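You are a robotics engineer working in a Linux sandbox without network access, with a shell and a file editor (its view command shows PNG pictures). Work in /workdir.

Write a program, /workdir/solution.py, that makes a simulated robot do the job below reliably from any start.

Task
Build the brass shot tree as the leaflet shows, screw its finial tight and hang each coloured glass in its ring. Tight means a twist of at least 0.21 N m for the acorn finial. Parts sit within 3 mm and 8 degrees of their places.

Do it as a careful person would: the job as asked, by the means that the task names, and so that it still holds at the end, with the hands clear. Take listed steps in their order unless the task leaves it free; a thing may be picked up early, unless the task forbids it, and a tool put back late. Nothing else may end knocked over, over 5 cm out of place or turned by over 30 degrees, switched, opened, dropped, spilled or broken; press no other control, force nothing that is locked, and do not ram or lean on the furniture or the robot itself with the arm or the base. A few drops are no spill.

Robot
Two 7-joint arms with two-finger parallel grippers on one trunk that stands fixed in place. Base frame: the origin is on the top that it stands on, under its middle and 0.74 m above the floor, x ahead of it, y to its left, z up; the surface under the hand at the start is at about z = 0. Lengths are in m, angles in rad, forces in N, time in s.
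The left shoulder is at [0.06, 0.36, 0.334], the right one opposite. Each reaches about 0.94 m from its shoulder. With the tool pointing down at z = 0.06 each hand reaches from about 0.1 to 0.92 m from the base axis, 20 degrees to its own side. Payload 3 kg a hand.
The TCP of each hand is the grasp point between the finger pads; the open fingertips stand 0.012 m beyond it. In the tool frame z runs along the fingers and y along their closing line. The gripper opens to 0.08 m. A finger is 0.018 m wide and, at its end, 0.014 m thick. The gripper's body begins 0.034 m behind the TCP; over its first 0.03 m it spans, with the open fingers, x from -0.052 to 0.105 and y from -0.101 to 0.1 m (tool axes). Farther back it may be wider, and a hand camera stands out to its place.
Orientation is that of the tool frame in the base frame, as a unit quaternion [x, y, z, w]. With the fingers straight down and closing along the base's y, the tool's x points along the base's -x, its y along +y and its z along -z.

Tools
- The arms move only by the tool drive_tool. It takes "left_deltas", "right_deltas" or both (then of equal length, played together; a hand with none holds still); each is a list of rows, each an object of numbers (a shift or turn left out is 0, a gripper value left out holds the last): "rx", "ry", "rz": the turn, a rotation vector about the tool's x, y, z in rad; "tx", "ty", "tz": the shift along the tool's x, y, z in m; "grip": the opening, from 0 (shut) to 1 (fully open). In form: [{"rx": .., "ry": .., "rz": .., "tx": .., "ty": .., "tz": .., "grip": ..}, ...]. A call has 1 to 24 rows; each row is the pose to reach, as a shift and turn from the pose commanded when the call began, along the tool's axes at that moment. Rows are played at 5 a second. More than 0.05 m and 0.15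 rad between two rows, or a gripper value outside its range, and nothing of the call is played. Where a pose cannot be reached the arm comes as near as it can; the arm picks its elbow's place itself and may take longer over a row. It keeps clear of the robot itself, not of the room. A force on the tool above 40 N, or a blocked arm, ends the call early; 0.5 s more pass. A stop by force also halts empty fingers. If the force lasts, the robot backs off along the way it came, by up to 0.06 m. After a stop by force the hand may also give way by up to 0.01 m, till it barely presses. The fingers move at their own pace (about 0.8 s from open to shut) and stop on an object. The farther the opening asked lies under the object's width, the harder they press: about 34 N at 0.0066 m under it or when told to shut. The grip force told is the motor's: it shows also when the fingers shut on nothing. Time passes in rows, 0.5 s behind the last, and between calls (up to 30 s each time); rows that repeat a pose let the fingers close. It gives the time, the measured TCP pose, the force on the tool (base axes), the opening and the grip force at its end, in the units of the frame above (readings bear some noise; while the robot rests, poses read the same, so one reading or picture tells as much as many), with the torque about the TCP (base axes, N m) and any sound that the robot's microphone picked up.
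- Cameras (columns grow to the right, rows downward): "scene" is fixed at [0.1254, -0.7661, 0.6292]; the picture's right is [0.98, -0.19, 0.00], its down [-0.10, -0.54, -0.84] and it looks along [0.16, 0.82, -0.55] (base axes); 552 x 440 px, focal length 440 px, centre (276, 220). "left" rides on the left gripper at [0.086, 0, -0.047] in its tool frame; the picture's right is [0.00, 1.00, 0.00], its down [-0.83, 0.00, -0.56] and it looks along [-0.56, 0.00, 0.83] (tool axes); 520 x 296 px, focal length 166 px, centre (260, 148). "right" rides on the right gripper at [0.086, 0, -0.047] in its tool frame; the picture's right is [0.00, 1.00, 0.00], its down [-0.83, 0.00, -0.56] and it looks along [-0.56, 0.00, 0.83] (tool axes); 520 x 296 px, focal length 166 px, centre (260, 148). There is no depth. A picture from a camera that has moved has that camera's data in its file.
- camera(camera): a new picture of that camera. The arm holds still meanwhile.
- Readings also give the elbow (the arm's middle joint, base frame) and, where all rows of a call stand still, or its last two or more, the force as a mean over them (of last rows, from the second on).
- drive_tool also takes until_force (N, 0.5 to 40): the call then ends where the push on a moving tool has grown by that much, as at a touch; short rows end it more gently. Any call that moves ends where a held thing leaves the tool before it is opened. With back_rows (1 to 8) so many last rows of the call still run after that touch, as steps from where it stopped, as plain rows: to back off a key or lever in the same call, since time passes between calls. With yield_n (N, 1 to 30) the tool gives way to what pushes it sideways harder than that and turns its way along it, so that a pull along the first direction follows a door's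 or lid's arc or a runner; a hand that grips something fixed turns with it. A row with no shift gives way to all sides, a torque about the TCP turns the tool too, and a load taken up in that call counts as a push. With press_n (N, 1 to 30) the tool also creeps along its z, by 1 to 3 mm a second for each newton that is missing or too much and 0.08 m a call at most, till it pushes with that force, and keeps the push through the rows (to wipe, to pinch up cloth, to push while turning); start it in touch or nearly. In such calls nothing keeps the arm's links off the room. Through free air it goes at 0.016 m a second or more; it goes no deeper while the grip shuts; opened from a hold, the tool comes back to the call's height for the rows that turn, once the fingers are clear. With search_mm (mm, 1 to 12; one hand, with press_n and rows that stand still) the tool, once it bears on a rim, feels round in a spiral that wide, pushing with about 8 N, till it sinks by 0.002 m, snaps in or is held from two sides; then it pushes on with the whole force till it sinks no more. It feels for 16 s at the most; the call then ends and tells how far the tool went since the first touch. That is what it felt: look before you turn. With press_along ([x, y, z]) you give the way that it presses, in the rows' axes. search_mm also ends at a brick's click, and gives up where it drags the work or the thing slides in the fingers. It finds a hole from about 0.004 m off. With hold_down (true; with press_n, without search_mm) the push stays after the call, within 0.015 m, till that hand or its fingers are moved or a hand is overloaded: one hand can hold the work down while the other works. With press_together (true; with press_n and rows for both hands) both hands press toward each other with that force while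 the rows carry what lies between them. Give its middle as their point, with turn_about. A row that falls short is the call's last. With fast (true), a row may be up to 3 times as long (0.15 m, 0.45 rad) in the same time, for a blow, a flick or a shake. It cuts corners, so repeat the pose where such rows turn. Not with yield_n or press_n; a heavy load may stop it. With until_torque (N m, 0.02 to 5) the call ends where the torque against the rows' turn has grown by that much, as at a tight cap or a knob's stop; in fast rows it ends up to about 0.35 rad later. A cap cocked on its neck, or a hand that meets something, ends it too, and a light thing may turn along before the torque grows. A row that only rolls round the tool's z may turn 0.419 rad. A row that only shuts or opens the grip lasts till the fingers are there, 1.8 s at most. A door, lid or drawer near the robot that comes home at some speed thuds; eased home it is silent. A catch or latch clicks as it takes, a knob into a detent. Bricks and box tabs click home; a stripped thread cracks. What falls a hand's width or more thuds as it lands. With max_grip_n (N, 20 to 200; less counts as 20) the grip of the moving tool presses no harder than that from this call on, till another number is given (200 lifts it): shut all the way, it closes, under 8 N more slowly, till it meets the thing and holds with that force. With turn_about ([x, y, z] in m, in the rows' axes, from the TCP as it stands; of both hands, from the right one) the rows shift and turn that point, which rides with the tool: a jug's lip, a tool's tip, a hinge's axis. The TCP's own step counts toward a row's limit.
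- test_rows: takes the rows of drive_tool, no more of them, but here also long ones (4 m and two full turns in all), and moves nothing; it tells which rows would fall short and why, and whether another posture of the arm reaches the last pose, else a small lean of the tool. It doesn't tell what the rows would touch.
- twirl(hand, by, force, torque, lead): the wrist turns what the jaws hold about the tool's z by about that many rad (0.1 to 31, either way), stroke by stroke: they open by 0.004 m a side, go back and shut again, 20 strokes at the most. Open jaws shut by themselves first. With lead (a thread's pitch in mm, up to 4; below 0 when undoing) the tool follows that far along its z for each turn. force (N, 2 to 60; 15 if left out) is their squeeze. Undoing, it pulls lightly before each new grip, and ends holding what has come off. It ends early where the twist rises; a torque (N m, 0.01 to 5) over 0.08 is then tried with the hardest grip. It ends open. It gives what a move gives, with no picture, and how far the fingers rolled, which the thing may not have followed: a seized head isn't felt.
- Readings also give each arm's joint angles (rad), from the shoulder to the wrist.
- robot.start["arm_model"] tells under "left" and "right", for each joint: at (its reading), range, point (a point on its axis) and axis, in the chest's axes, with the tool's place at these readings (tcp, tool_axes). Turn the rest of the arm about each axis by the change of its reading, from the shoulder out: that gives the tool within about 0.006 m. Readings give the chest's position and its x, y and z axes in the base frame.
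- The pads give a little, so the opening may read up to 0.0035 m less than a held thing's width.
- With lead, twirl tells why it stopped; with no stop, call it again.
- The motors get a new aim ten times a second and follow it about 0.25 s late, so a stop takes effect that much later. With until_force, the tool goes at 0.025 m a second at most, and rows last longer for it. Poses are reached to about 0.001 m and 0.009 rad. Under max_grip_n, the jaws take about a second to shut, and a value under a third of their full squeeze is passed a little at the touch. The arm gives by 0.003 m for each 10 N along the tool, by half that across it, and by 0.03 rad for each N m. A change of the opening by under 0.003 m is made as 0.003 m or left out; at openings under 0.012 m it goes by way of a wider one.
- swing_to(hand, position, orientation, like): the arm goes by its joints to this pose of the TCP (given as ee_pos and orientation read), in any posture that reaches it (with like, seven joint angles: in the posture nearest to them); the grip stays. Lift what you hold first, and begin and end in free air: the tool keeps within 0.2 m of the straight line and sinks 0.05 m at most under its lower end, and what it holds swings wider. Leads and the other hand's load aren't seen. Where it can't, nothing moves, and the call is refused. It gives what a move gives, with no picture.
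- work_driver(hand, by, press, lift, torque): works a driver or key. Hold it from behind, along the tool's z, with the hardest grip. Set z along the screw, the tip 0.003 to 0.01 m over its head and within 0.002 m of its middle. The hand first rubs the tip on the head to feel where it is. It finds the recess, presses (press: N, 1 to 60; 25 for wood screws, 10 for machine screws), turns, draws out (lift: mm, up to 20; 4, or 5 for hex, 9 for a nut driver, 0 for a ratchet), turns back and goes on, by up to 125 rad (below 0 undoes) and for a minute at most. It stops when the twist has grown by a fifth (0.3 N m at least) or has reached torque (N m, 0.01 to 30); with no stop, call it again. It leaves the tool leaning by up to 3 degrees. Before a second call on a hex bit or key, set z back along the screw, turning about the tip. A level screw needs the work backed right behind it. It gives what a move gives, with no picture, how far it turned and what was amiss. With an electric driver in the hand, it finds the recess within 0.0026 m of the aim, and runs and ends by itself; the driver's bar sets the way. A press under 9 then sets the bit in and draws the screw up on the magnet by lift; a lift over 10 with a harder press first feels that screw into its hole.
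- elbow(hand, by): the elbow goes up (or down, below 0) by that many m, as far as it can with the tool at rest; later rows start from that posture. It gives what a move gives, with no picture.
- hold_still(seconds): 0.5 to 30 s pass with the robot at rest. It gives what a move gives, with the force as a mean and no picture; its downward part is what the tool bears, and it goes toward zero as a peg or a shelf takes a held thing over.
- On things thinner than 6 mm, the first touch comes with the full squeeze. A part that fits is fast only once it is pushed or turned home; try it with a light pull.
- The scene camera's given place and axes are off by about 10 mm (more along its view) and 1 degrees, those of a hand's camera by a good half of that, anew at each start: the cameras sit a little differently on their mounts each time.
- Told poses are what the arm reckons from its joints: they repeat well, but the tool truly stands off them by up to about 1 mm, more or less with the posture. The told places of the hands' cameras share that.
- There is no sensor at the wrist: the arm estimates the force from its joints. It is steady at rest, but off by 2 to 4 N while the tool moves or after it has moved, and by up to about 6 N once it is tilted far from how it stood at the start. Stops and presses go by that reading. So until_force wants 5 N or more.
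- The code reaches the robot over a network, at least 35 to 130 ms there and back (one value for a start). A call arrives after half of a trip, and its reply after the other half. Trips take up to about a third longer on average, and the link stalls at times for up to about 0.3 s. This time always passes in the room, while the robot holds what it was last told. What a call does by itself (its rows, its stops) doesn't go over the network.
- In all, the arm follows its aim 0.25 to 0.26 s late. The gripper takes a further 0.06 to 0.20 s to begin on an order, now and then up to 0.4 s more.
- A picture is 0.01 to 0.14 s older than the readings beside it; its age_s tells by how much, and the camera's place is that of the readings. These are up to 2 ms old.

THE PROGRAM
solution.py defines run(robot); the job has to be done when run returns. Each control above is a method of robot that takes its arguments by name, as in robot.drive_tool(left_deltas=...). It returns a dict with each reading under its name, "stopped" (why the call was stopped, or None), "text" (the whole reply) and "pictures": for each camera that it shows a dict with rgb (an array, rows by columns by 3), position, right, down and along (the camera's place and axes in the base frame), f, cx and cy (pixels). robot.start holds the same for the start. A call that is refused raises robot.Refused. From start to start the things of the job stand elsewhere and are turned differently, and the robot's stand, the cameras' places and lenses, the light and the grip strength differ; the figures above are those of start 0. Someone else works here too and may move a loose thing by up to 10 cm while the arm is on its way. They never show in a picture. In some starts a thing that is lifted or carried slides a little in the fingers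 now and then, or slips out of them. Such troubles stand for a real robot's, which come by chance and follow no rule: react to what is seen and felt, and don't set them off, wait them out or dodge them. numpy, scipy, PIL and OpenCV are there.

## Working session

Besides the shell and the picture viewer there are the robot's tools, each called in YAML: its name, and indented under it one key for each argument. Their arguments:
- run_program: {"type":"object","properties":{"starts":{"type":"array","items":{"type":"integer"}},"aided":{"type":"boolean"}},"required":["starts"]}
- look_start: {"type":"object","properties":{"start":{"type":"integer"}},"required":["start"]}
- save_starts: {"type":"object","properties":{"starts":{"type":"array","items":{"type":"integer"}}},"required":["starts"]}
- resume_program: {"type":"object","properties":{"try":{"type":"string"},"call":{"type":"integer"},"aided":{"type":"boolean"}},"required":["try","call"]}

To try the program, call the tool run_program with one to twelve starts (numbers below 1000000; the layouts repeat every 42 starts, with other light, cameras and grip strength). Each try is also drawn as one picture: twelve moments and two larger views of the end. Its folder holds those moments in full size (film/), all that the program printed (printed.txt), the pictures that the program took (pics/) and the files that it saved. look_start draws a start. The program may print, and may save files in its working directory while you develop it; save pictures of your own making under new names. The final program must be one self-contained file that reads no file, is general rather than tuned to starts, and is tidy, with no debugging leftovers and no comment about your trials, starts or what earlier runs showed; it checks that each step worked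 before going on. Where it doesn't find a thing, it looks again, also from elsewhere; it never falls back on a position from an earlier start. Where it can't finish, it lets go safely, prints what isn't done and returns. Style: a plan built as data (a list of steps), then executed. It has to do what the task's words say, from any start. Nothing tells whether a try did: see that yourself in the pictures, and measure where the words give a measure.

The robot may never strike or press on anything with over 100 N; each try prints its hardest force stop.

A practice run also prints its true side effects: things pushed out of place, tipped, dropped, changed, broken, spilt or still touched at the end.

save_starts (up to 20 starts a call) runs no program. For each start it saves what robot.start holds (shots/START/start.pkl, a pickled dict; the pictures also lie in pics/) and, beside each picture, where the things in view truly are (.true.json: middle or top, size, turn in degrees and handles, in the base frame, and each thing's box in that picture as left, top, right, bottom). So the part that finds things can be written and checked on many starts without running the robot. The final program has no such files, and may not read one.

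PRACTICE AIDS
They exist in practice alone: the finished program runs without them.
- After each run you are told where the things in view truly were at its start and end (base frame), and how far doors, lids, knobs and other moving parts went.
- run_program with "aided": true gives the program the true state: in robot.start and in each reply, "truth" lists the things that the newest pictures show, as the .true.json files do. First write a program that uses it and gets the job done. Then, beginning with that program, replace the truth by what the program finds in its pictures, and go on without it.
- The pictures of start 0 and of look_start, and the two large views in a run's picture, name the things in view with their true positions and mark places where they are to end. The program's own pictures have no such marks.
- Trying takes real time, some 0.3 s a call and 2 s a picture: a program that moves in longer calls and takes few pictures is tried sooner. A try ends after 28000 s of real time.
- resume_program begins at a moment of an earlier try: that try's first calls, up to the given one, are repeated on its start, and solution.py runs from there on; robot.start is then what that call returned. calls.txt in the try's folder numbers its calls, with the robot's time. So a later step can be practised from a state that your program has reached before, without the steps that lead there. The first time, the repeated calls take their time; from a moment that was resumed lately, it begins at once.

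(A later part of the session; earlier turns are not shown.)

```bash
cd /workdir/dev; cat src/f4_find.py src/g_grasp.py src/h_bench.py
```

```text
# -------------------------------------------------------------------- finding

FIELD = np.array([[-0.08, -0.56], [0.66, 0.72]])     # the corners of the stretch of table that is searched
SIGNS = {                                            # by lightness, redness and yellowness against the table
    'stand': lambda light, red, yellow: (light < -0.3) & (yellow < -0.13) & (red > -0.25),
    'brass': lambda light, red, yellow: (yellow > 0.11) & (abs(red) < 0.17),
    'sleeve': lambda light, red, yellow: (light < -0.8) & (abs(red) < 0.16) & (abs(yellow + 0.05) < 0.22),
    'green glass': lambda light, red, yellow: (red < -0.15) & (yellow > 0.06),
    'orange glass': lambda light, red, yellow: (red > 0.24) & (yellow > 0.12),
    'blue glass': lambda light, red, yellow: (yellow < -0.36) & (red < -0.03),
    'paper': lambda light, red, yellow: (light > -0.5) & (red < -0.04) & (abs(yellow + 0.16) < 0.09)}


def raster(corners, step):
    x, y = (np.arange(low, high, step) for low, high in np.transpose(corners))
    return np.stack(np.meshgrid(x, y, [0.], indexing='ij'), -1)[:, :, 0]


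def colour_share(kind, views, points):
    """In what share of the pictures each point has a kind's colour."""
    sign, hits, looks = SIGNS.get(kind, SIGNS['brass']), 0, 0
    for view in views:
        tint, seen = view.lookup(view.tint, view.project(points))
        hits, looks = hits + (seen & sign(*np.moveaxis(tint, -1, 0))), looks + seen
    return hits / np.maximum(looks, min(len(views), 1 + len(views) // 5))


def peaks(image, places, radius, least, most):
    top = (image == ndimage.maximum_filter(image, 2 * radius + 1)) & (image > least)
    return places[top][np.argsort(-image[top])[:most]]


def find_stands(views, corners=FIELD):
    """Roughly, the likeliest first: dark discs with bare table round them, other than the robot's foot."""
    places = raster(corners, 0.006)
    share = colour_share('stand', views, places + DISC_TOP * UP)
    radius = np.hypot(*np.mgrid[-19:20, -19:20]) * 0.006
    inside, around = radius < 0.07, abs(radius - 0.1) < 0.015
    contrast = ndimage.correlate(share, inside / inside.sum() - around / around.sum()) * (apart(places, UP) > 0.12)
    return [Thing('stand', standing(place)) for place in peaks(contrast, places, 10, 0.25, 3)]


def best_pose(thing, views, p, R):
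    """The thing in that one of many poses which agrees best with the pictures."""
    sums, counts = np.sum([view.agreement(thing.kind, p, R) for view in views], 0)
    best = (sums / (counts + 0.3 * counts.max() + 1)).argmax()
    return replace(thing, pose=Pose(p[best], R[best]))


def best_of(thing, views, turns, reach, step):
    """The thing shifted on a raster and turned about the upright to suit the pictures."""
    shifts = raster([[-reach] * 2, [reach + step / 2] * 2], step).reshape(-1, 3)
    spins = turn(np.outer(turns, UP))
    p = (thing.middle + spins @ (thing.pose.p - thing.middle) + shifts[:, None]).reshape(-1, 3)
    return best_pose(thing, views, p, np.tile(spins @ thing.pose.R, (len(shifts), 1, 1)))


def best_slide(thing, view, turns):
    """The held thing slid between the pads and turned about the closing line to suit a picture."""
    tool = view.tool
    shifts = raster([[-0.006] * 2, [0.007] * 2], 0.0015).reshape(-1, 3) @ tool.R.T[[0, 2, 1]]
    spins = turn(np.outer(turns, tool.R[:, 1]))
    p = (tool.p + spins @ (thing.pose.p - tool.p) + shifts[:, None]).reshape(-1, 3)
    return best_pose(thing, [view], p, np.tile(spins @ thing.pose.R, (len(shifts), 1, 1)))


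def nearest_views(views, point, most):
    seeing = [view for view in views if view.lookup(view.open, view.project(point))[1]]
    return sorted(seeing, key=lambda view: np.linalg.norm(view.camera.p - point))[:most]


def in_sight(thing, view, others):
    """The share of a thing's edges, of those that face a camera, that nothing hides."""
    facing = outline(thing.kind, thing.pose.local(view.camera.p)[None], 0.003)[2].sum()
    return len(view.edges(thing, others)[0]) / facing


def likeness(thing, views, others):
    """How well edges and colour speak for a thing being where it is thought; None if it is out of sight."""
    edges, count = support(thing, views, others)
    levels = np.array([0.25, 0.5, 0.75]) * thing.height
    points = thing.pose.carry(np.concatenate([circle(0.7 * thing.radius_at(z), z) for z in levels]))
    colour = colour_share(thing.kind, views, points).mean()
    return edges * min(1., 0.35 + 1.3 * colour) if count >= 15 else None


def candidates(kind, views, others, corners=FIELD, fallen=False):
    """Places in a stretch of table where a kind of thing seems to be, the likeliest first."""
    thing, places, found = Thing(kind, None), raster(corners, 0.003), []
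    if fallen:
        heights = [thing.profile[:, 0].mean()]
    else:
        heights = np.array([0.15, 0.5, 0.85]) * thing.height
    stand = next((other for other in others if other.kind == 'stand'), None)
    if stand:
        places[..., 2] = DISC_TOP * (apart(places, stand.pose.p) < DISC_RADIUS)
    share = np.mean([colour_share(kind, views, places + z * UP) for z in heights], 0)
    for other in others:
        if other.pose.p[2] < 0.03:
            share[apart(places, other.middle) < (0.02 if other is stand else other.profile[:, 0].max() + 0.004)] = 0
    share = ndimage.gaussian_filter(share, thing.profile[:, 0].max() / 0.006)
    for place in peaks(share, places, 4, 0.17, 20 if kind in REACH else 8):
        near = nearest_views(views, place + 0.01 * UP, 6)
        if not near:
            continue
        thing.pose = (lying(thing, place, 0.) if fallen else standing(place)).shifted(place[2] * UP)
        if fallen:
            guess = best_of(thing, near, rad(np.arange(0, 360, 15)), 0.009, 0.003)
        elif kind in REACH:
            hub = best_of(Thing('hub', thing.pose), near, [0.], 0.012, 0.002)
            guess = best_of(Thing(kind, hub.pose), near, rad(np.arange(0, 180, 1.5)), 0., 1.)
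        else:
            guess = best_of(thing, near, [0.], 0.012, 0.002)
        guess = fit(guess, near, others)
        found.append((likeness(guess, near, others) or 0., guess))
    return sorted(found, key=lambda entry: -entry[0])


def find_leaflets(views):
    """Balls over the leaflets, which lean back from a sharp edge of paper on the table."""
    places = raster([[0.36, -1.], [0.78, 1.]], 0.005)
    paper = ndimage.uniform_filter(colour_share('paper', views, places), (3, 11))
    behind = ndimage.uniform_filter1d(paper, 16, 0, origin=-8)
    edge = np.minimum(np.roll(paper, -2, 0) - np.roll(paper, 2, 0), behind + 0.1)[2:-16]
    front, sharp = places[2 + edge.argmax(0), 0, 0], ndimage.binary_opening(edge.max(0) > 0.3, np.ones(8))
    if not sharp.any():
        return np.zeros((0, 4))
    y = places[0, :, 1]
    front = np.interp(y, y[sharp], ndimage.median_filter(front[sharp], 15))
    feet = np.column_stack([front, y, 0 * y])[ndimage.binary_closing(sharp, np.ones(20))][1::5]
    face = feet[:, None] + np.outer(np.linspace(0, 0.29, 12), [0.5, 0., 0.866]) + [0.017, 0., -0.01]
    return padded(face.reshape(-1, 3), 0.023)


def wooden(view):
    return (np.abs(view.tint) < [0.25, 0.06, 0.08]).all(2)


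def bare_pixels(view):
    """Where a picture shows a stretch of bare table, or any wide and even surface."""
    x, y = (cv2.GaussianBlur(slope, (0, 0), 0.8) for slope in view.slopes)
    slope = np.sqrt((x * x + y * y).sum(2))
    even = ndimage.binary_opening(slope < max(0.016, 2.4 * np.percentile(slope, 30)), np.ones((2, 2)))
    labels = ndimage.label(even)[0]
    size = np.bincount(labels.ravel(), 1 + 7 * wooden(view).ravel())
    return ndimage.binary_dilation(even & (size[labels] > 4000))


def find_clutter(views, things, fixed):
    """Balls over what else stands about, as high as the pictures leave it possible; and spots of open table."""
    places = raster(FIELD, 0.01)[:, :, None] + np.outer(np.arange(0.005, 0.16, 0.01), UP)
    foot = places[:, :, 0]
    free, looks = np.zeros((2, *places.shape[:3]))
    table, shown = np.zeros((2, *foot.shape[:2]))
    for view in views:
        pixels = view.project(places)
        bare, seen = view.lookup(bare_pixels(view), pixels)
        free, looks = free + (bare & seen), looks + seen
        table += (bare & seen)[..., 0] & view.lookup(wooden(view), pixels[:, :, 0])[0]
        shown += seen[..., 0] & ~hidden_by_balls(view.bodies, foot.reshape(-1, 3), view.camera.p).reshape(shown.shape)
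    ours = cKDTree(np.concatenate([thing.balls()[:, :2] for thing in things])).query(foot[..., :2])[0] < 0.026
    known = ours | (shown < 2)
    for *centre, radius in fixed[fixed[:, 2] < 0.1]:
        known |= apart(foot, centre) < radius + 0.025
    solid = np.logical_and.accumulate((free <= looks // 8)[..., 1:], 2) & ~known[..., None]
    solid[..., :7] |= solid[..., 3:4]
    solid = ndimage.binary_dilation(solid & solid[..., 2:3])
    spots = ndimage.binary_erosion(ours | (table >= 2), iterations=4)
    return padded(places[:, :, 1:][solid & ~ndimage.binary_erosion(solid)], 0.008), foot[::2, ::2][spots[::2, ::2]]


def hexagon_yaw(stand, views):
    """The bearing of a corner of the post, from the directions of the edges round its top."""
    patch = raster([[-0.009] * 2, [0.009] * 2], 0.0002)
    inside, total = apart(patch, UP) < 0.0085, 0
    for view in views:
        if apart(view.camera.p, stand.pose.p) < 0.01:
            pixels = view.project(patch + at_height(stand.pose.p, HEX_TOP)).astype(np.float32)
            image = cv2.GaussianBlur(np.log(cv2.remap(view.rgb, pixels, None, cv2.INTER_CUBIC).clip(0) + 10), (0, 0), 1.5)
            x, y = np.gradient(image @ np.array([1., 0., -0.5]))
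            slope = x + 1j * y
            total += (inside * slope ** 6 / (abs(slope) ** 4 + 1e-12) / (abs(slope) ** 2 + 0.05 ** 2)).sum()
    return np.angle(-total) / 6


# ---------------------------------------------------------- grasps and places

TILTS = rad([0, -12, 12, -24, 24, -36, 36, -48, -62])
YAWS = rad(np.arange(0, 360, 15))


def tip_depth(tilt):
    """How far the fingertips reach under the TCP."""
    return 0.012 * abs(np.cos(tilt)) + 0.009 * abs(np.sin(tilt))


def span(thing, grip):
    """From where to where a thing's round body reaches along the closing line."""
    radius, z = thing.profile.T
    centre, side = grip.p[1] + z * grip.R[1, 2], radius * np.hypot(*grip.R[1, :2])
    return np.array([(centre - side).min(), (centre + side).max()])


def opening(thing, grip):
    return min(0.08, 0.002 * np.round((np.ptp(span(thing, grip)) + 0.018) / 0.002))


def askew(grip):
    return abs(grip.R[1, 2]) > 0.2


def grip_on(thing, tool):
    """A thing's pose in the tool frame, once the fingers have brought it midway between them."""
    grip = tool.inverse() @ thing.pose
    if askew(grip):
        return grip.shifted([0., -span(thing, grip).mean(), 0.])
    axis = grip.R[:, 2]
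    square = turn(np.cross(axis, unit(axis * [1, 0, 1])))
    pivot = grip.p - axis * (axis @ grip.p)
    return Pose(pivot * [1, 0, 1] + square @ (grip.p - pivot), square @ grip.R)


def holds_upright(thing):
    """Yields tool poses on a standing thing, each with its cost and a name for the grip that it gives."""
    for tilt, yaw in product(TILTS, YAWS):
        if thing.kind in REACH:
            skew = abs(wrap(yaw, np.pi))
            astride = skew < rad(35)
            z = tip_depth(tilt) + (0.003 if astride else 0.0065)
            cost = 16 * tilt ** 2 + 2 * (not astride) + 3 * (skew < rad(20))
            yield Pose(thing.pose.p + z * UP, tool_axes(thing.yaw + yaw, tilt)), cost, (tilt, yaw)
        else:
            z = {'sleeve': 0.043, 'glass': 0.049, 'finial': 0.015}[thing.shape]
            yield Pose(thing.pose.p + z * UP, tool_axes(yaw, tilt)), 8 * tilt ** 2, tilt


def holds_lying(thing, rough):
    """The same on a lying thing; rough holds lie askew to its axis and only serve to move it."""
    axis, ground = thing.pose.R[:, 2], thing.balls()[:, 2].min().clip(0)
    waist = {'sleeve': 0.023, 'glass': 0.046, 'finial': 0.011}[thing.shape]
    for yaw in YAWS if rough else YAWS[::12]:
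        skew = abs(wrap(yaw, np.pi))
        point = thing.pose.p + axis * np.interp(skew, rad([25, 60]), [waist, thing.height / 2])
        for tilt in TILTS[:5] if skew > 0.1 else rad(np.arange(-60, 30, 6)):
            z = max(point[2], ground + tip_depth(tilt) + 0.002)
            cost = 2 * tilt ** 2 + 6 * abs(np.sin(2 * skew)) + 2 * skew
            yield Pose(at_height(point, z), tool_axes(bearing(axis) + yaw, tilt)), cost, (tilt, yaw)


def grasps(thing, rough=False):
    """Ways to take a thing: straight up, or first away to the side on which the hand leans."""
    ways = []
    for goal, cost, name in holds_upright(thing) if thing.upright else holds_lying(thing, rough):
        grip, lean = grip_on(thing, goal), -at_height(goal.R[:, 2], 0.)
        way = Way(goal, cost, opening(thing, grip), load=grip.carry(thing.skin), note=name)
        ways.append(way)
        if np.linalg.norm(lean) > 0.3:
            ways += [replace(way, cost=cost + 8, out=(z * UP, z * UP + 0.08 * unit(lean))) for z in (0.022, 0.006)]
    near_robot = thing.middle[0] < 0.22
    return ways + [replace(way, cost=way.cost + 2, drift=0.1) for way in ways if near_robot]


def way_down(thing, grip, pose, cost, skin):
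    """The way that puts a held thing in a pose."""
    return Way(pose @ grip.inverse(), cost, opening(thing, grip), load=grip.carry(skin), note=pose)


def spun(pose, angles):
    """A pose turned about the upright through its origin."""
    return [Pose(pose.p, turn(UP * angle) @ pose.R) for angle in angles]


# ------------------------------------------------------------------ the bench

class Bench:
    """The hands, what is known of the things about them, and the ways that follow from it."""

    def __init__(self, robot):
        readings = dict(robot.start)
        self.hands = [Hand(robot, name, readings) for name in HANDS]
        self.trunk = trunk_balls([hand.chain.shoulder for hand in self.hands])
        self.things, self.stand = [], None
        self.leaflets, self.clutter, self.wall = np.zeros((0, 4)), np.zeros((0, 4)), 0.8
        self.spots = np.zeros((0, 3))          # open table
        self.berths = {}
        for hand, side in zip(self.hands, (1, -1)):
            pose = Pose(hand.chain.shoulder + [0.2, 0.38 * side, 0.06], tool_axes(side * rad(40)))
            self.berths[hand] = reachable_ways([Way(pose)], hand, Space(self.trunk, self.wall))[0]

    def other(self, hand):
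        return self.hands[hand is self.hands[0]]

    def besides(self, *things):
        """The other things whose places are known."""
        return [thing for thing in self.things if not thing.lost and thing not in things]

    def space(self, things):
        return Space(np.concatenate([self.trunk, self.leaflets, self.clutter, *(t.balls() for t in things)]), self.wall)

    def swing(self, way):
        hand = way.hand
        hand.rise()
        space = self.space(self.besides(hand.thing))
        space.balls = np.concatenate([space.balls, self.other(hand).balls()])
        hand.travel(way.corners()[-1], way.posture, space)

    def park(self, hand):
        if np.linalg.norm(hand.pose.p - self.berths[hand].corners()[-1].p) > 0.02:
            self.swing(self.berths[hand])

    def enter(self, way):
        """Brings a hand to the entry of a way, with the other one aside."""
        self.park(self.other(way.hand))
        self.swing(way)

    def best(self, ways, things, hands=None):
        return next(best_ways(ways, self.hands if hands is None else hands, self.space(things)), None)

    def workable(self, thing, things, put, rough=False):
        """Yields ways to take a thing, among others, for whose grip put() has a way on; with the cost of both."""
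        onward = {}
        for way in best_ways(grasps(thing, rough), self.hands, self.space(things)):
            key = (way.hand, way.note)
            if key not in onward:
                onward[key] = put(way.hand, grip_on(thing, way.goal))
            if onward[key]:
                yield way, way.cost + onward[key].cost
            if len(onward) > (8 if any(onward.values()) else 40):
                return

    def choose(self, thing, put, rough):
        best, least = None, np.inf
        for way, cost in self.workable(thing, self.besides(thing), put, rough):
            if cost < least:
                best, least = way, cost
            if way.cost + 2 > least:
                break
        return best

    def blockers(self, thing, put, rough):
        """The fewest loose things that have to go before a thing can be taken."""
        spaces = {other: Space(other.balls(), np.inf) for other in self.besides(thing) if other.loose}
        ways = islice(self.workable(thing, self.besides(thing, *spaces), put, rough), 60)
        return min(([other for other, space in spaces.items() if not (clear_ways([way], space) and load_fits(way, space))]
                    for way, _ in ways), key=len, default=[])

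    def way_on(self, step, thing, things, hand, grip, give=0.):
        """The best way to bring a held thing to its place on the tree; its note is the thing's pose at the end.

        With give, the hand may come so much nearer to things than usual."""
        place, skin, space = step.place(things), thing.skin, self.space(things)
        space.balls[:, 3] -= give
        if step.action == 'hang':
            lifts, skin = [0.005], skin[skin[:, 2] > GLASS_STEP]
        else:
            post = next(other for other in things if other.kind == 'stand')
            space.balls = space.balls[apart(space.balls, place.p) > 0.012]
            skin = skin[np.hypot(skin[:, 0], skin[:, 1]) > 0.02]
            lifts, tool = np.arange(0.001, max(HEX_TOP - 0.008 - place.p[2], 0.0025), 0.001), place @ grip.inverse()
            room = Space(post.balls(), np.inf).hand_room(tool.p + np.outer(lifts, UP), np.tile(tool.R, (len(lifts), 1, 1)), None)
            lifts = lifts[np.minimum.accumulate(room[::-1])[::-1] >= TIGHT][:41:20]
        poses = spun(place, (0., np.pi) if thing.kind in REACH else YAWS)
        ways = [way_down(thing, grip, pose.shifted(lift * UP), 5. * k, skin)
                for (k, lift), pose in product(enumerate(lifts), poses)]
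        return next(best_ways(ways, [hand], space), None)

    def way_aside(self, thing, rest, hand, grip):
        """The best way to put a held thing down on open table: upright if it can be, else as it rested."""
        others = self.besides(thing)
        space, spots = self.space(others), self.spots
        low = space.balls[space.balls[:, 2] < 0.15]
        room = np.min([cKDTree(low[low[:, 3] == size, :2]).query(spots[:, :2])[0] - size
                       for size in np.unique(low[:, 3])], 0)
        from_post = apart(spots, self.stand.pose.p)
        cost = (200 * (0.1 - room).clip(0) + 300 * (0.25 - from_post).clip(0) + 15 * from_post
                + 40 * abs(spots[:, 0] - 0.38) + 99 * (apart(spots, rest.p) < 0.03))
        for other in others:
            if not other.upright:
                cost += 200 * (0.14 - apart(spots, other.middle)).clip(0)
        attitudes = []
        if rest.R[2, 2] > 0.9 or (thing.shape != 'finial' and not askew(grip)):
            attitudes.append((Pose(np.zeros(3)), 0.))
        if rest.R[2, 2] < 0.9:
            attitudes.append((Pose(lying(thing, UP, 0.).p * UP, rest.R), 30.))
        options = [(pose, cost[k] + extra) for k in np.argsort(cost)[:90:3] for attitude, extra in attitudes
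                   for pose in spun(attitude.shifted(spots[k] * [1, 1, 0]), YAWS[::2])]
        p, R = np.array([pose.p for pose, _ in options]), np.array([pose.R for pose, _ in options])
        on_table = cKDTree(spots[:, :2]).query((thing.skin @ R.transpose(0, 2, 1) + p[:, None])[..., :2])[0].max(1) < 0.045
        options = [option for option, fits in zip(options, on_table & (space.load_room(p, R, thing.skin) > 0.012)) if fits]
        ways = [way_down(thing, grip, pose, cost, thing.skin) for pose, cost in options + [(rest, 150.)]]
        ways = [way for way in ways if way.goal.p[2] > tip_depth(np.arccos(way.goal.R[2, 2].clip(-1, 1))) - 0.002]
        return next(best_ways(ways, [hand], space), None)
```

```bash
cd /workdir/dev; cat src/i_eyes.py
```

```text
# ------------------------------------------------------------------- the eyes

OUTLOOKS = {  # x, y, and the hand's yaw and tilt in degrees
    'right': [(0.42, -0.44, 0, -25), (0.52, -0.17, 30, -34), (0.38, 0.08, 70, -20), (0.22, -0.1, 130, -15)],
    'left': [(0.42, 0.46, 0, -25), (0.52, 0.2, -30, -34), (0.33, -0.2, -70, -20), (0.22, 0.14, -130, -15)]}
PARTS = (*COLOURS, *COLOURS, 'sleeve', 'sleeve', *REACH, 'finial')
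LENS = np.array([0.086, 0., -0.047])
IN_HAND = np.array([0.001, 0.0002, 0.001, 0.005, 0.02, 0.025])
ON_TREE = np.array([0.0015, 0.0015, 0.0015, 0.012, 0.012, 0.05])
AT_STUD = np.array([0.003, 0.003, 0.0007, 0.002, 0.002, 0.])


class Eyes:
    """Keeps what the bench knows in step with what the hands' cameras show."""

    def __init__(self, bench):
        self.bench = bench
        self.dice = np.random.default_rng(0)

    def look(self, hand):
        bench, picture = self.bench, hand.call('camera', camera=hand.name)['pictures'][hand.name]
        return View(hand, picture, np.concatenate([bench.trunk, bench.leaflets, bench.other(hand).balls()]))

    def look_from(self, ways, hands):
        """A picture from the best of some outlooks, in a list that is empty if none can be reached."""
        way = self.bench.best(ways, self.bench.besides(), [hand for hand in hands if not hand.thing])
        if not way:
            return []
        self.bench.enter(way)
        if way.hand.gap < 0.07:
            way.hand.jaws(0.08)
        if way.goal.p[2] < SAFE_Z - 0.02:
            way.hand.move(way.goal)
        return [self.look(way.hand)]

    def tour(self, stray=0.):
        """Pictures of the whole table; with stray, from somewhere else than usual."""
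        views = []
        for hand in self.bench.hands[::-1]:
            for x, y, yaw, tilt in OUTLOOKS[hand.name]:
                dx, dy, spin = stray * self.dice.uniform(-1, 1, 3) * [0.05, 0.1, 30]
                pose = Pose(np.array([min(x + dx, 0.52), y + dy, SAFE_Z - 0.01]), tool_axes(rad(yaw + spin), rad(tilt)))
                views += self.look_from([Way(pose)], [hand])
        return views

    def look_round(self, point, count=3):
        """Pictures down onto a point from several sides."""
        views, first = [], self.dice.uniform(0, 2 * np.pi)
        for side in first + np.arange(count) * 2 * np.pi / count:
            ways = [Way(Pose(at_height(point + reach * heading(side) - R @ LENS, SAFE_Z - 0.01), R), 100 * (0.13 - reach))
                    for R in (tool_axes(yaw, rad(-20)) for yaw in YAWS[::2]) for reach in (0.13, 0.06)]
            views += views and self.look_from(ways, [views[-1].hand]) or self.look_from(ways, self.bench.hands)
        return views

    def look_at_post(self):
        """Close pictures of the post's top: from straight above, for its hexagon, and as a held part meets it."""
        views, foot = [], self.bench.stand.pose.p
        for hand, side in product(self.bench.hands, (-80, 0, 80)):
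            ways = []
            for stray in range(-40, 41, 20):
                R = tool_axes(bearing(foot - hand.chain.shoulder) + rad(side + stray), rad(-8 if side else 0))
                p = at_height(foot, 0.283) - R @ LENS if side else at_height(foot, 0.245)
                ways.append(Way(Pose(p, R), abs(stray) / 20))
            views += self.look_from(ways, [hand])
        return views

    def survey(self, stray):
        """Finds the stand, sets the cameras right on it, and finds the parts and what stands about."""
        bench = self.bench
        bench.things = []
        views = self.tour(stray)
        for hand in bench.hands:
            hand.table_colour = table_colour([view for view in views if view.hand is hand])
        stand = bench.stand = next(iter(find_stands(views)), None)
        if not stand:
            raise Trouble('the stand was not seen')
        calibrate(stand, views, (10, 8, 6, 3, 2), below=0.02)
        calibrate(stand, views, (4, 3, 2, 1.5))
        stand.placed, bench.things, bench.leaflets = True, [stand], find_leaflets(views)
        if len(bench.leaflets):
            bench.wall = np.median(bench.leaflets[bench.leaflets[:, 2] < 0, 0]) + 0.19
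        for view in views:
            view.bodies = np.concatenate([view.bodies, bench.leaflets])
        close = self.look_at_post()
        views += close
        calibrate(stand, views, (6, 4, 3, 2), below=0.06)
        stand.pose = standing(stand.pose.p, hexagon_yaw(stand, close))
        calibrate(stand, views, (5, 4, 3, 2, 2, 1.5, 1.5))
        if support(stand, close, [])[0] < 0.55:
            raise Trouble('the stand was not seen clearly')
        for kind in dict.fromkeys(PARTS):
            found = candidates(kind, views, bench.besides(), fallen=kind == 'finial')
            found = [thing for score, thing in found if score > 0.45]
            for _ in range(PARTS.count(kind)):
                found = [thing for thing in found if all(apart(thing.middle, t.middle) > 0.018 for t in bench.besides())]
                bench.things.append(found[0] if found else Thing(kind, standing(stand.pose.p), lost=True))
        for thing in bench.things:
            if thing.lost and not self.pick_out(thing, views, FIELD, 0.5):
                self.search(thing)
        bench.clutter, bench.spots = find_clutter(views, bench.things, np.concatenate([bench.trunk, bench.leaflets]))

    def confirm(self, thing, views, spread=ON_TABLE, least=0.4):
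        """Whether a thing is about where it is thought to be; if so, its pose is set right."""
        others = self.bench.besides(thing)
        guess = fit(thing, views, others, spread, reaches=(5, 3, 2, 1.5, 1.5))
        if (likeness(guess, views, others) or 0.) < least:
            return False
        thing.pose, thing.lost = guess.pose, False
        return True

    def check_neighbours(self, view, point):
        """Marks as lost the loose things near a point whose places show no trace of them."""
        for thing in self.bench.besides(view.hand.thing):
            if thing.loose and 0.01 < apart(thing.middle, point) < 0.2:
                others = self.bench.besides(thing)
                if in_sight(thing, view, others) > 0.8:
                    thing.lost = (likeness(fit(thing, [view], others), [view], others) or 1.) < 0.2

    def pick_out(self, thing, views, corners, least):
        """Looks for a lost thing, standing or fallen, in a stretch of table."""
        corners = np.clip(corners, *FIELD)
        others = self.bench.besides(thing)
        found = [entry for fallen in (False, True)[:1 + (thing.shape in LYING_TILT)]
                 for entry in candidates(thing.kind, views, others, corners, fallen)]
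        score, best = max(found, key=lambda entry: entry[0], default=(0., None))
        if score > least:
            thing.pose, thing.lost = best.pose, False
        return not thing.lost

    def search(self, thing):
        """Looks for a lost thing round where it was, then all over the table."""
        if thing is self.bench.stand:
            return self.find_tree()
        last = thing.middle
        views = self.look_round(last)
        if thing.placed and self.confirm(thing, views, ON_TREE):
            return
        thing.placed = False
        if self.pick_out(thing, views, [last[:2] - 0.2, last[:2] + 0.2], 0.55):
            return
        for least in (0.52, 0.42):
            views += self.tour(1.)
            if self.pick_out(thing, views, FIELD, least):
                return
        raise Trouble(f'the {thing.kind} was not found')

    def find_tree(self):
        """Finds the stand anew, with all that is on it."""
        bench, stand = self.bench, self.bench.stand
        parts = [thing for thing in bench.besides(stand) if thing.placed]
        views = self.look_round(stand.pose.p, 4)
        guesses = [stand] + find_stands(views, [stand.pose.p[:2] - 0.2, stand.pose.p[:2] + 0.2])
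        guesses = [fit(guess, views, [], reaches=(6, 4, 3, 2, 1.5)) for guess in guesses]
        found = max(guesses, key=lambda guess: support(guess, views, [])[0])
        if support(found, views, [])[0] < 0.35:
            raise Trouble('the stand was not found')
        shift = Pose(found.pose.p - stand.pose.p)
        for arm in [thing for thing in parts if thing.kind == 'long arm']:
            guess = best_of(replace(arm, pose=shift @ arm.pose), views, rad(np.arange(-90, 90, 1.)), 0., 1.)
            shift = guess.pose @ arm.pose.inverse()
        for thing in [stand] + parts:
            thing.pose = shift @ thing.pose
        stand.lost = False
        if not parts:
            corner = hexagon_yaw(stand, self.look_at_post())
            stand.pose = standing(stand.pose.p, stand.yaw + wrap(corner - stand.yaw, rad(60)))

    def check_grip(self, view):
        """Measures how the held thing sits in the fingers; tells whether the picture showed that."""
        hand, thing, tool = view.hand, view.hand.thing, view.tool
        others = self.bench.besides(thing)
        starts = [replace(thing, pose=tool @ hand.first_grip)]
        starts += [best_slide(thing, view, rad(np.arange(-most, most + 1, step))) for most, step in ((8, 4), (90, 6))]
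        fits = [fit(start, [view], others, IN_HAND, tool, (4, 3, 2, 1.5, 1.5), 0.0005) for start in starts]
        scores = [support(guess, [view], others)[0] - doubt for guess, doubt in zip(fits, (0., 0.07, 0.15))]
        best = np.argmax(scores)
        if scores[best] < 0.3:
            return False
        thing.pose = fits[best].pose
        if best and thing.kind not in REACH:      # one picture tells little of how far off a small thing is
            ray = unit(tool.p - view.camera.p)
            thing.pose = thing.pose.shifted(0.6 * ray * (ray @ (tool.p - (thing.pose @ hand.first_grip.inverse()).p)))
        hand.grip = tool.inverse() @ thing.pose
        return True

    def sight(self, step, view):
        """A step's place as one picture shows it, so that the errors of arm and camera drop out."""
        bench = self.bench
        base = next(thing for thing in bench.things if thing.kind == step.on)
        others = bench.besides(base)
        if support(base, [view], others)[1] < 25:
            return step.place([base])
        if base is bench.stand:
            guess = fit(base, [view], others, AT_STUD, Pose(at_height(base.pose.p, STUD_TOP)), (4, 3, 2, 1.5, 1.5))
        else:
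            guess = fit(best_of(base, [view], rad(np.arange(-6, 6.1, 0.5)), 0., 1.), [view], others, ON_TREE)
        if support(guess, [view], others)[0] < 0.35:
            bench.stand.lost = True
            raise Trouble(f'the {base.kind} is not where it was')
        if base is not bench.stand:
            base.pose = guess.pose
            return step.place([guess])
        return standing(guess.pose.carry(HEX_TOP * UP), base.yaw + rad(step.degrees), step.z)
```

```bash
cd /workdir/dev; cat src/j_job.py; cat dbg.py; cat ed.py
```

```text
# -------------------------------------------------------------------- the job

@dataclass(frozen=True)
class Step:
    action: str                    # the method of Job that does it
    kind: str = ''                 # the part
    on: str = 'stand'              # what carries it, and the part's place in the frame of that
    x: float = 0.
    z: float = 0.
    degrees: float = 0.

    def __str__(self):
        return f'{self.action} the {self.kind or "parts"}'

    def place(self, things):
        base = next(thing for thing in things if thing.kind == self.on)
        point = base.pose.carry(np.array([self.x, 0., self.z]))
        return standing(point, base.yaw + rad(self.degrees), point[2])


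PLAN = [
    Step('find'),
    Step('lay_out'),
    Step('thread', 'long arm', z=0.058),
    Step('thread', 'sleeve', z=0.076),
    Step('thread', 'medium arm', z=0.122, degrees=60),
    Step('thread', 'sleeve', z=0.140),
    Step('thread', 'short arm', z=0.186, degrees=120),
    Step('set_on', 'finial', on='short arm', z=0.0255),
    Step('tighten', 'finial', z=0.204),
    *(Step('hang', colour, on=arm, x=side * REACH[arm], z=PLATE - GLASS_STEP)
      for colour, arm in zip(COLOURS, REACH) for side in (1, -1)),
    Step('inspect'),
]
MOUNTS = [step for step in PLAN if step.action in ('thread', 'set_on', 'hang')]
TRIES = 7
TWISTS = rad([0, 4, -4, 8, -8, 13, -13])        # tried in turn where a hub doesn't take the hexagon
PROBES = np.array([(0, 0), (1, 0), (-1, 0), (0, 1), (0, -1), (1.7, 0), (-1.7, 0)])    # where a part misses its mouth
SLACK = {'hub': 0.0015, 'sleeve': 0.002, 'finial': 0.0015, 'glass': 0.003}            # the unit of these
TORQUE, PITCH = 0.3, 1.25         # N m for the finial, with a margin; mm a turn


class Job:
    def __init__(self, robot):
        self.bench = Bench(robot)
        self.eyes = Eyes(self.bench)
        self.parts = {}            # the thing that each step has used
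        self.attempt = 0

    def carry_out(self, step):
        for self.attempt in range(TRIES):
            try:
                self.recover()
                return getattr(self, step.action)(step)
            except Trouble as trouble:
                print(f'{step}: {trouble}')
        raise Trouble(f'could not {step}')

    def recover(self):
        for hand in self.bench.hands:
            hand.rise()
        for thing in self.bench.things:
            if thing.lost:
                self.eyes.search(thing)

    def let_go(self):
        """Puts down what is held and takes the hands clear."""
        for hand in self.bench.hands:
            for move in [self.put_aside] * 2 + [self.bench.park] * 2:
                try:
                    if hand.thing or move == self.bench.park:
                        move(hand)
                except Trouble as trouble:
                    print(f'letting go: {trouble}')

    # making room

    def find(self, step):
        self.eyes.survey(stray=float(self.attempt > 0))

    def stages(self, stand):
        """Yields each step still to be done, with the tree as it will then be."""
        tree = [stand] + [thing for thing in self.bench.besides(self.bench.stand) if thing.placed]
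        for step in MOUNTS:
            if step not in self.parts or not self.parts[step].placed:
                yield step, tree
                tree = tree + [Thing(step.kind, step.place(tree))]

    def spares(self):
        """The loose things, in the order in which they are used: the nearest to the post first."""
        loose = [thing for thing in self.bench.things if thing.loose and all(hand.thing is not thing for hand in self.bench.hands)]
        return sorted(loose, key=lambda thing: apart(thing.middle, self.bench.stand.pose.p))

    def in_the_way(self, stand):
        """The loose things that the growing tree would touch or shut in."""
        spares, found = self.spares(), []
        for count, (step, tree) in enumerate(self.stages(stand)):
            thing = next(thing for thing in spares if thing.kind == step.kind)
            spares.remove(thing)
            coming = [part for part in tree if not part.placed]
            if count and coming and apart(thing.middle, stand.pose.p) < 0.25 + REACH.get(thing.kind, 0.15 * (not thing.upright)):
                distance = cKDTree(np.concatenate([part.balls() for part in coming])[:, :3]).query(thing.balls()[:, :3])[0]
                way = self.bench.best(grasps(thing, rough=True), tree)
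                if distance.min() < 0.016 or not way or way.cost > 22:
                    found.append(thing)
        return found

    def lay_out(self, step):
        """Chooses along which corners of the post's hexagon the long arm is to lie."""
        bench = self.bench

        def effort(stand):
            total = 30 * len(self.in_the_way(stand))
            for mount, tree in self.stages(stand):
                thing = Thing(mount.kind, mount.place(tree))
                if bench.space([]).load_room(thing.pose.p[None], thing.pose.R[None], thing.skin)[0] < 0.008:
                    total += 1000
                if thing.shape in ('hub', 'glass'):
                    usual = sorted({way.note: way for way in grasps(thing) if not way.out}.values(), key=lambda way: way.cost)
                    ways = ((grasp, bench.way_on(mount, thing, tree, hand, grip_on(thing, grasp.goal)))
                            for grasp in usual[:12] for hand in bench.hands)
                    total += min((grasp.cost + way.cost for grasp, way in islice((pair for pair in ways if pair[1]), 2)), default=500)
            return total

        bench.stand.pose = min((replace(bench.stand, pose=pose) for pose in spun(bench.stand.pose, rad([0, 60, 120]))), key=effort).pose

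    def set_aside(self, thing, depth=0):
        rest = thing.pose
        self.put_aside(self.take(thing, lambda hand, grip: self.bench.way_aside(thing, rest, hand, grip), depth + 1))

    def put_aside(self, hand):
        thing = hand.thing
        way = self.bench.way_aside(thing, hand.rest, hand, hand.grip)
        if not way:
            raise Trouble(f'there is no room to put the {thing.kind} down')
        self.bench.enter(way)
        view = self.eyes.look(hand)
        self.eyes.check_grip(view)
        self.eyes.check_neighbours(view, way.note.p)
        goal = way.note @ hand.grip.inverse()
        hand.move(goal.shifted(0.025 * UP))
        hand.feel(goal, step=0.002)
        hand.release()
        thing.pose = way.note
        hand.move(goal.shifted(0.07 * UP), step=0.025)
        thing.lost = not self.eyes.confirm(thing, [self.eyes.look(hand)])
        self.recover()

    # taking a part

    def take(self, thing, put, depth=0):
        """Picks a thing up so that put() has a way on; first moves it or its neighbours if need be."""
        bench = self.bench
        for _ in range(3):
            way = bench.choose(thing, put, rough=depth > 0)
            if way:
                self.grasp(thing, way)
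                return way.hand
            blockers = bench.blockers(thing, put, rough=depth > 0)
            if depth == 0 and not 0 < len(blockers) < 3:
                blockers = [thing]
            if depth > 2 or not blockers:
                break
            for other in blockers:
                self.set_aside(other, depth)
        raise Trouble(f'there is no way to take the {thing.kind}')

    def grasp(self, thing, way):
        hand, eyes = way.hand, self.eyes
        hold = thing.pose.inverse() @ way.goal

        def aim(view):
            if not eyes.confirm(thing, [view]):
                thing.lost = True
                raise Trouble(f'the {thing.kind} is not where it was')
            return thing.pose @ hold

        *corners, over, entry = way.corners()
        self.bench.enter(way)
        hand.jaws(way.gap)
        hand.trail = [entry]
        hand.move(over)
        view = eyes.look(hand)
        goal = aim(view)
        eyes.check_neighbours(view, thing.middle)
        if any(other.lost for other in self.bench.things):
            raise Trouble('a neighbour has been moved')
        for corner in corners[::-1]:
            hand.trail.append(hand.pose)
            if hand.feel(goal.shifted(corner.p - way.goal.p), step=0.005) > 0.004:
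                thing.lost = True
                raise Trouble(f'the hand met something on its way to the {thing.kind}')
        hand.settle(aim(eyes.look(hand)))
        grip = grip_on(thing, hand.pose)
        hand.jaws(0.)
        width = np.ptp(span(thing, grip))
        if not (0.016 if askew(grip) else width - 0.006) < hand.gap < width + 0.003:
            hand.jaws(way.gap)
            thing.lost = True
            raise Trouble(f'the fingers did not close on the {thing.kind}')
        hand.thing, hand.grip, hand.first_grip, hand.rest = thing, grip, grip, thing.pose
        if not way.out:
            hand.move(hand.pose.shifted(0.02 * UP), step=0.011)
        hand.rise()

    # putting it on the tree

    def fetch(self, step):
        """A hand with a step's part in it."""
        bench = self.bench
        for hand in bench.hands:
            if hand.thing is self.parts.get(step, hand):
                return hand
            if hand.thing:
                self.put_aside(hand)
        for thing in self.in_the_way(bench.stand):
            self.set_aside(thing)
        thing = self.parts[step] = next(thing for thing in self.spares() if thing.kind == step.kind)
        return self.take(thing, lambda hand, grip: bench.way_on(step, thing, bench.besides(thing), hand, grip))

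    def bring(self, step, hand):
        """Swings a held part over its place; plans again where it has slid in the fingers."""
        bench, thing = self.bench, hand.thing
        for _ in range(3):
            planned = hand.grip
            ways = (bench.way_on(step, thing, bench.besides(thing), hand, planned, give) for give in (0., 0.003))
            way = next(filter(None, ways), None)
            if not way:
                break
            bench.enter(way)
            view = self.eyes.look(hand)
            self.eyes.sight(step, view)
            if not self.eyes.check_grip(view):
                break
            slide = planned.inverse() @ hand.grip
            if np.linalg.norm(slide.p) < 0.004 and np.linalg.norm(rotvec(slide.R)) < rad(5):
                return way
        self.put_aside(hand)
        raise Trouble(f'the {thing.kind} sat badly in the fingers')

    def line_up(self, step, hand, pose, twist, probe):
        """Brings a held part in line with its place as that is seen, a little above its mouth."""
        offset = hand.pose.R[:, 1] * probe[1] + np.cross(hand.pose.R[:, 1], UP) * probe[0]
        for _ in range(4):
            hand.move(pose @ hand.grip.inverse())
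            view = self.eyes.look(hand)
            place = self.eyes.sight(step, view)
            self.eyes.check_grip(view)
            yaw = bearing(pose.R[:, 0])
            if step.kind in REACH:
                yaw += wrap(bearing(place.R[:, 0]) + twist - yaw, np.pi)
            pose = standing(place.p + offset, yaw, pose.p[2])
            error = pose.inverse() @ hand.thing.pose
            if apart(error.p, UP) < 0.003 and np.linalg.norm(rotvec(error.R)) < rad(4):
                break
        hand.settle(pose @ hand.grip.inverse())
        return pose

    def insert(self, step, hand, end, mouth, enough):
        """Lowers a held part toward a pose till it is deep enough; where it catches, it tries a little off."""
        thing, pose, twists, probes = hand.thing, end.at_height(mouth + 0.012), list(TWISTS), list(PROBES)
        shallow, stops = thing.kind == 'finial', []
        if shallow:                # it sinks so little that a touch well off the middle has to tell the stud's height
            probes[1:1] = [np.array([0, 4]), probes[0]]
        while twists and probes:
            pose = self.line_up(step, hand, pose, twists[0], probes[0] * SLACK[thing.shape])
            hand.feel(pose.at_height(mouth + 0.003) @ hand.grip.inverse())
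            hand.feel(pose.at_height(end.p[2]) @ hand.grip.inverse(), step=0.0025)
            stops.append(hand.pose.p[2])
            sunk = shallow and stops[-1] < max(stops) - 0.003 and thing.pose.p[2] < STUD_TOP
            if sunk or thing.pose.p[2] < max(enough, end.p[2] + 0.0015):
                return
            print(f'{step}: it stopped at a height of {thing.pose.p[2]:.4f}')
            (twists if step.kind in REACH and thing.pose.p[2] < HEX_TOP + 0.002 else probes).pop(0)
            hand.move(hand.pose.shifted((pose.p[2] - thing.pose.p[2]) * UP), step=0.01)
        raise Trouble(f'the {thing.kind} does not go on')

    def mount(self, step, mouth, enough, push=0.):
        """Puts a step's part in its place, unless it is there."""
        if step in self.parts and self.parts[step].placed:
            return
        hand = self.fetch(step)
        thing, way = hand.thing, self.bring(step, hand)
        try:
            self.insert(step, hand, way.note.shifted(-push * UP), mouth, enough)
            hand.release()
        finally:
            if not hand.thing:
                place = step.place(self.bench.things)
                thing.pose = place if step.kind in REACH else Pose(place.p)
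                thing.placed = thing.lost = True
        hand.move(hand.pose.shifted(0.045 * UP), step=0.015)
        if not self.eyes.confirm(thing, [self.eyes.look(hand)], ON_TREE):
            raise Trouble(f'the {thing.kind} is not seen in its place')

    def thread(self, step):
        self.mount(step, STUD_TOP, HEX_TOP - 0.006)

    def set_on(self, step):
        self.mount(step, STUD_TOP - 0.003, STUD_TOP - 0.0032, push=0.002)

    def hang(self, step):
        height = step.place(self.bench.things).p[2]
        self.mount(step, height + GLASS_STEP, height + 0.01)

    def tighten(self, step):
        bench = self.bench
        cap = next(mount for mount in MOUNTS if mount.kind == step.kind)
        self.set_on(cap)
        finial = self.parts[cap]
        top = at_height(bench.stand.pose.p, finial.pose.p[2] + 0.015)
        way = bench.best([Way(Pose(top, tool_axes(yaw)), gap=0.046) for yaw in YAWS], [])
        if not way:
            raise Trouble('no hand reaches the finial')
        hand = way.hand
        bench.enter(way)
        hand.jaws(way.gap)
        hand.move(way.goal.shifted(0.03 * UP))
        if not self.eyes.confirm(finial, [self.eyes.look(hand)], ON_TREE):
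            finial.lost = True
            raise Trouble('the finial is not on the post')
        goal = Pose(at_height(finial.pose.p, max(top[2], step.z + 0.015)), way.goal.R)
        hand.feel(goal)
        hand.settle(goal)
        try:
            for _ in range(5):
                if 'torque' in (hand.call('twirl', hand=hand.name, by=31., force=15., torque=TORQUE, lead=PITCH)['stopped'] or ''):
                    break
                if hand.pose.p[2] < step.z + 0.0135:
                    hand.move(hand.pose.at_height(step.z + 0.016))
            check = hand.call('twirl', hand=hand.name, by=3., force=30., torque=TORQUE)
        finally:
            hand.jaws(way.gap)
        hand.move(hand.pose.shifted(0.025 * UP))
        finial.pose = step.place(bench.things)
        if not self.eyes.confirm(finial, [self.eyes.look(hand)], ON_TREE) or finial.pose.p[2] > step.z + 0.003:
            raise Trouble('the finial is not down')
        if 'torque' not in (check['stopped'] or ''):
            raise Trouble('the finial is not tight')

    def inspect(self, step):
        """Looks the tree over; a glass that isn't in its ring is hung again."""
        for mount in MOUNTS:
            getattr(self, mount.action)(mount)
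        views = self.eyes.look_round(self.bench.stand.pose.p, 4)
        for thing in self.parts.values():
            thing.lost = thing.shape == 'glass' and not self.eyes.confirm(thing, views, ON_TREE)
        if any(thing.lost for thing in self.parts.values()):
            raise Trouble('a glass is not seen in its ring')


def run(robot):
    job, steps = Job(robot), list(PLAN)
    try:
        while steps:
            job.carry_out(steps[0])
            steps.pop(0)
    except Trouble as trouble:
        print(f'Stopped: {trouble}. Not done: {", ".join(map(str, steps))}.')
    finally:
        job.let_go()
    if not steps:
        print('The tree is built, its finial is tight and the six glasses hang in their rings.')


# ---- development logging
import pickle, time, traceback, copy
NAMES={'tree stand':'stand','long tree arm':'long arm','medium tree arm':'medium arm','short tree arm':'short arm','spacer sleeve':'sleeve','acorn finial':'finial',
 'green shooter glass':'green glass','orange shooter glass':'orange glass','blue shooter glass':'blue glass'}
LOG=[]; TXT=[]; G={}
def note(*a): TXT.append(' '.join(map(str,a)))
_print=print
def print(*a): _print(f'[{G["spy"].n}]',*a); note('!!',*a)
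def mm(v): return '('+' '.join('%.1f'%(x*1e3) for x in v)+')'
class Spy:
    def __init__(s,robot): s.r=robot; s.Refused=robot.Refused; s.start=robot.start; s.n=0; s.truth=None
    def __getattr__(s,name):
        def f(**k):
            s.n+=1
            try: rep=getattr(s.r,name)(**k)
            except s.Refused as e: note(f'    [{s.n}] {name} REFUSED',str(e)[:300]); raise
            if name=='camera': s.truth=rep.get('truth'); s.pic=rep['pictures'][k['camera']]; return rep
            h=k.get('hand') or ('left' if 'left_deltas' in k else 'right')
            ex=[l for l in rep['text'].split('\n') if not l.startswith(('left_','right_','chest','clock','left joints','right joints'))]
            note(f'    [{s.n}] {name[:5]} {h[0]} {rep[h+"_ee_pos"]} F{rep[h+"_contact_force"]} g{rep[h+"_finger_gap"]} t{rep["clock"]}',k.get('until_force',''),*[e[:330] for e in ex])
            if name=='twirl': note('        T',rep[h+'_torque'],rep[h+'_finger_force'])
            return rep
        return f
def true_err(thing):
    T=[t for t in G['spy'].truth or [] if NAMES.get(t['name'])==thing.kind]
    if not T: return ''
    mid=thing.middle if thing.kind!='stand' else thing.pose.p
    t=min(T,key=lambda t:np.linalg.norm(mid-t['centre'])); e=mid-t['centre']
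    if thing.kind=='stand': e[2]=0
    y=' yaw %.1f'%wrap(np.degrees(thing.yaw)-t['yaw'],60 if thing.kind=='stand' else 180) if thing.kind in REACH or thing.kind=='stand' else ''
    return f'ERR {mm(e)}{y} tilt {np.degrees(np.arccos(thing.pose.R[2,2].clip(-1,1))):.0f}/{t["tilt"]}'
def hook(cls,name):
    def deco(f):
        old=getattr(cls,name); setattr(cls,name,lambda s,*a,**k:f(old,s,*a,**k))
    return deco
@hook(Eyes,'look')
def _(old,s,hand):
    v=old(s,hand); b=s.bench; p=dict(G['spy'].pic); p['rgb']=cv2.imencode('.png',np.asarray(p['rgb']))[1]
    fl=lambda P:P and (P.p.copy(),P.R.copy())
    LOG.append(dict(call=G['spy'].n,hand=hand.name,step=G.get('step'),pic=p,truth=G['spy'].truth,readings={k:x for k,x in hand.readings.items() if k not in('pictures','text','truth')},
        mount=fl(hand.mount),colour=hand.table_colour,things=[(t.kind,fl(t.pose),t.placed,t.lost) for t in b.things],held=b.things.index(hand.thing) if hand.thing else None,grip=fl(hand.grip),bodies=v.bodies.astype(np.float32),uses=[]))
    v.index=len(LOG)-1; note(f'    [{G["spy"].n}] pic {v.index} {hand.name}'); return v
def use(views,what,thing):
    if len(views)==1: LOG[views[0].index]['uses'].append((what,G['job'].bench.things.index(thing)))
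@hook(Eyes,'confirm')
def _(old,s,thing,views,*a,**k):
    p=thing.middle; r=old(s,thing,views,*a,**k); use(views,'confirm',thing)
    note('  confirm',thing.kind,r,'like %.2f'%(likeness(thing,views,s.bench.besides(thing)) or -1),'shift',mm(thing.middle-p),true_err(thing)); return r
@hook(Eyes,'check_grip')
def _(old,s,view):
    h=view.hand; g=h.grip; r=old(s,view); use([view],'grip',h.thing); d=h.grip@g.inverse()
    note('  grip',h.thing.kind,r,'sup %.2f/%d'%support(h.thing,[view],s.bench.besides(h.thing)),'slide',mm(d.p),np.degrees(rotvec(d.R)).round(1),true_err(h.thing)); return r
@hook(Eyes,'sight')
def _(old,s,step,view):
    b=s.bench; p=step.place(b.things).p; base=next(t for t in b.things if t.kind==step.on); use([view],'sight',base); r=old(s,step,view)
    note('  sight',step.on,'sup %.2f/%d'%support(base,[view],b.besides(base)),'shift',mm(r.p-p),true_err(base)); return r
@hook(Eyes,'check_neighbours')
def _(old,s,view,point):
    b=s.bench; old(s,view,point); out=[]
    for t in b.things:
        if not t.placed and t is not view.hand.thing and 0.01<apart(t.middle,point)<0.2:
            o=b.besides(t); out.append('%s %.2f:%.2f%s'%(t.kind[:3],in_sight(t,view,o),likeness(fit(t,[view],o),[view],o) or -1,' LOST'*int(t.lost)))
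    note('  neighbours',*out)
@hook(Eyes,'pick_out')
def _(old,s,thing,views,corners,least):
    p=thing.middle; r=old(s,thing,views,corners,least); print('pick_out',thing.kind,r,'like %.2f'%(likeness(thing,views,s.bench.besides(thing)) or -1),'from',mm(p),'to',mm(thing.middle),'upright' if thing.upright else 'lying',true_err(thing)); return r
@hook(Eyes,'survey')
def _(old,s,stray):
    old(s,stray); b=s.bench; G['world']=(b.leaflets,b.clutter,b.spots,b.wall)
    G['spy'].truth=list({(t['name'],tuple(t['centre'])):t for l in LOG for t in l['truth'] or []}.values())
    for t in b.things: note('  found',t.kind,mm(t.middle),true_err(t))
    note('  wall',b.wall,'clutter',len(b.clutter),'spots',len(b.spots),*[mm(h.mount.p) for h in b.hands])
@hook(Job,'grasp')
def _(old,s,thing,w):
    R=w.goal.R; note('  GRASP',thing.kind,w.hand.name,mm(w.goal.p),'yaw %.0f tilt %.0f cost %.1f out %d'%(np.degrees(bearing(R[:,1]))-90,np.degrees(np.arctan2(-R[2,0],-R[2,2])),w.cost,len(w.out))); return old(s,thing,w)
@hook(Job,'set_aside')
def _(old,s,thing,*a): print('aside',thing.kind); return old(s,thing,*a)
@hook(Job,'carry_out')
def _(old,s,step):
    G['job']=s; G['step']=str(step); note('STEP',step,'call',G['spy'].n,'cpu %.0f'%time.process_time()); return old(s,step)
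_run=run
def run(robot):
    G['spy']=Spy(robot)
    try: _run(G['spy'])
    except Exception: _print(traceback.format_exc())
    finally:
        pickle.dump(dict(log=LOG,world=G.get('world')),open('log.pkl','wb')); open('log.txt','w').write('\n'.join(TXT)+'\n')
def sub(f,a,b):
    import glob
    f=glob.glob(f'/workdir/dev/src/{f}*.py')[0] if len(f)<3 else f
    s=open(f).read(); assert s.count(a)==1,(f,a,s.count(a)); open(f,'w').write(s.replace(a,b))
def cut(f,a,b,new):
    import glob
    f=glob.glob(f'/workdir/dev/src/{f}*.py')[0] if len(f)<3 else f
    s=open(f).read(); i=s.index(a); j=s.index(b,i) if b else len(s); open(f,'w').write(s[:i]+new+s[j:])
```

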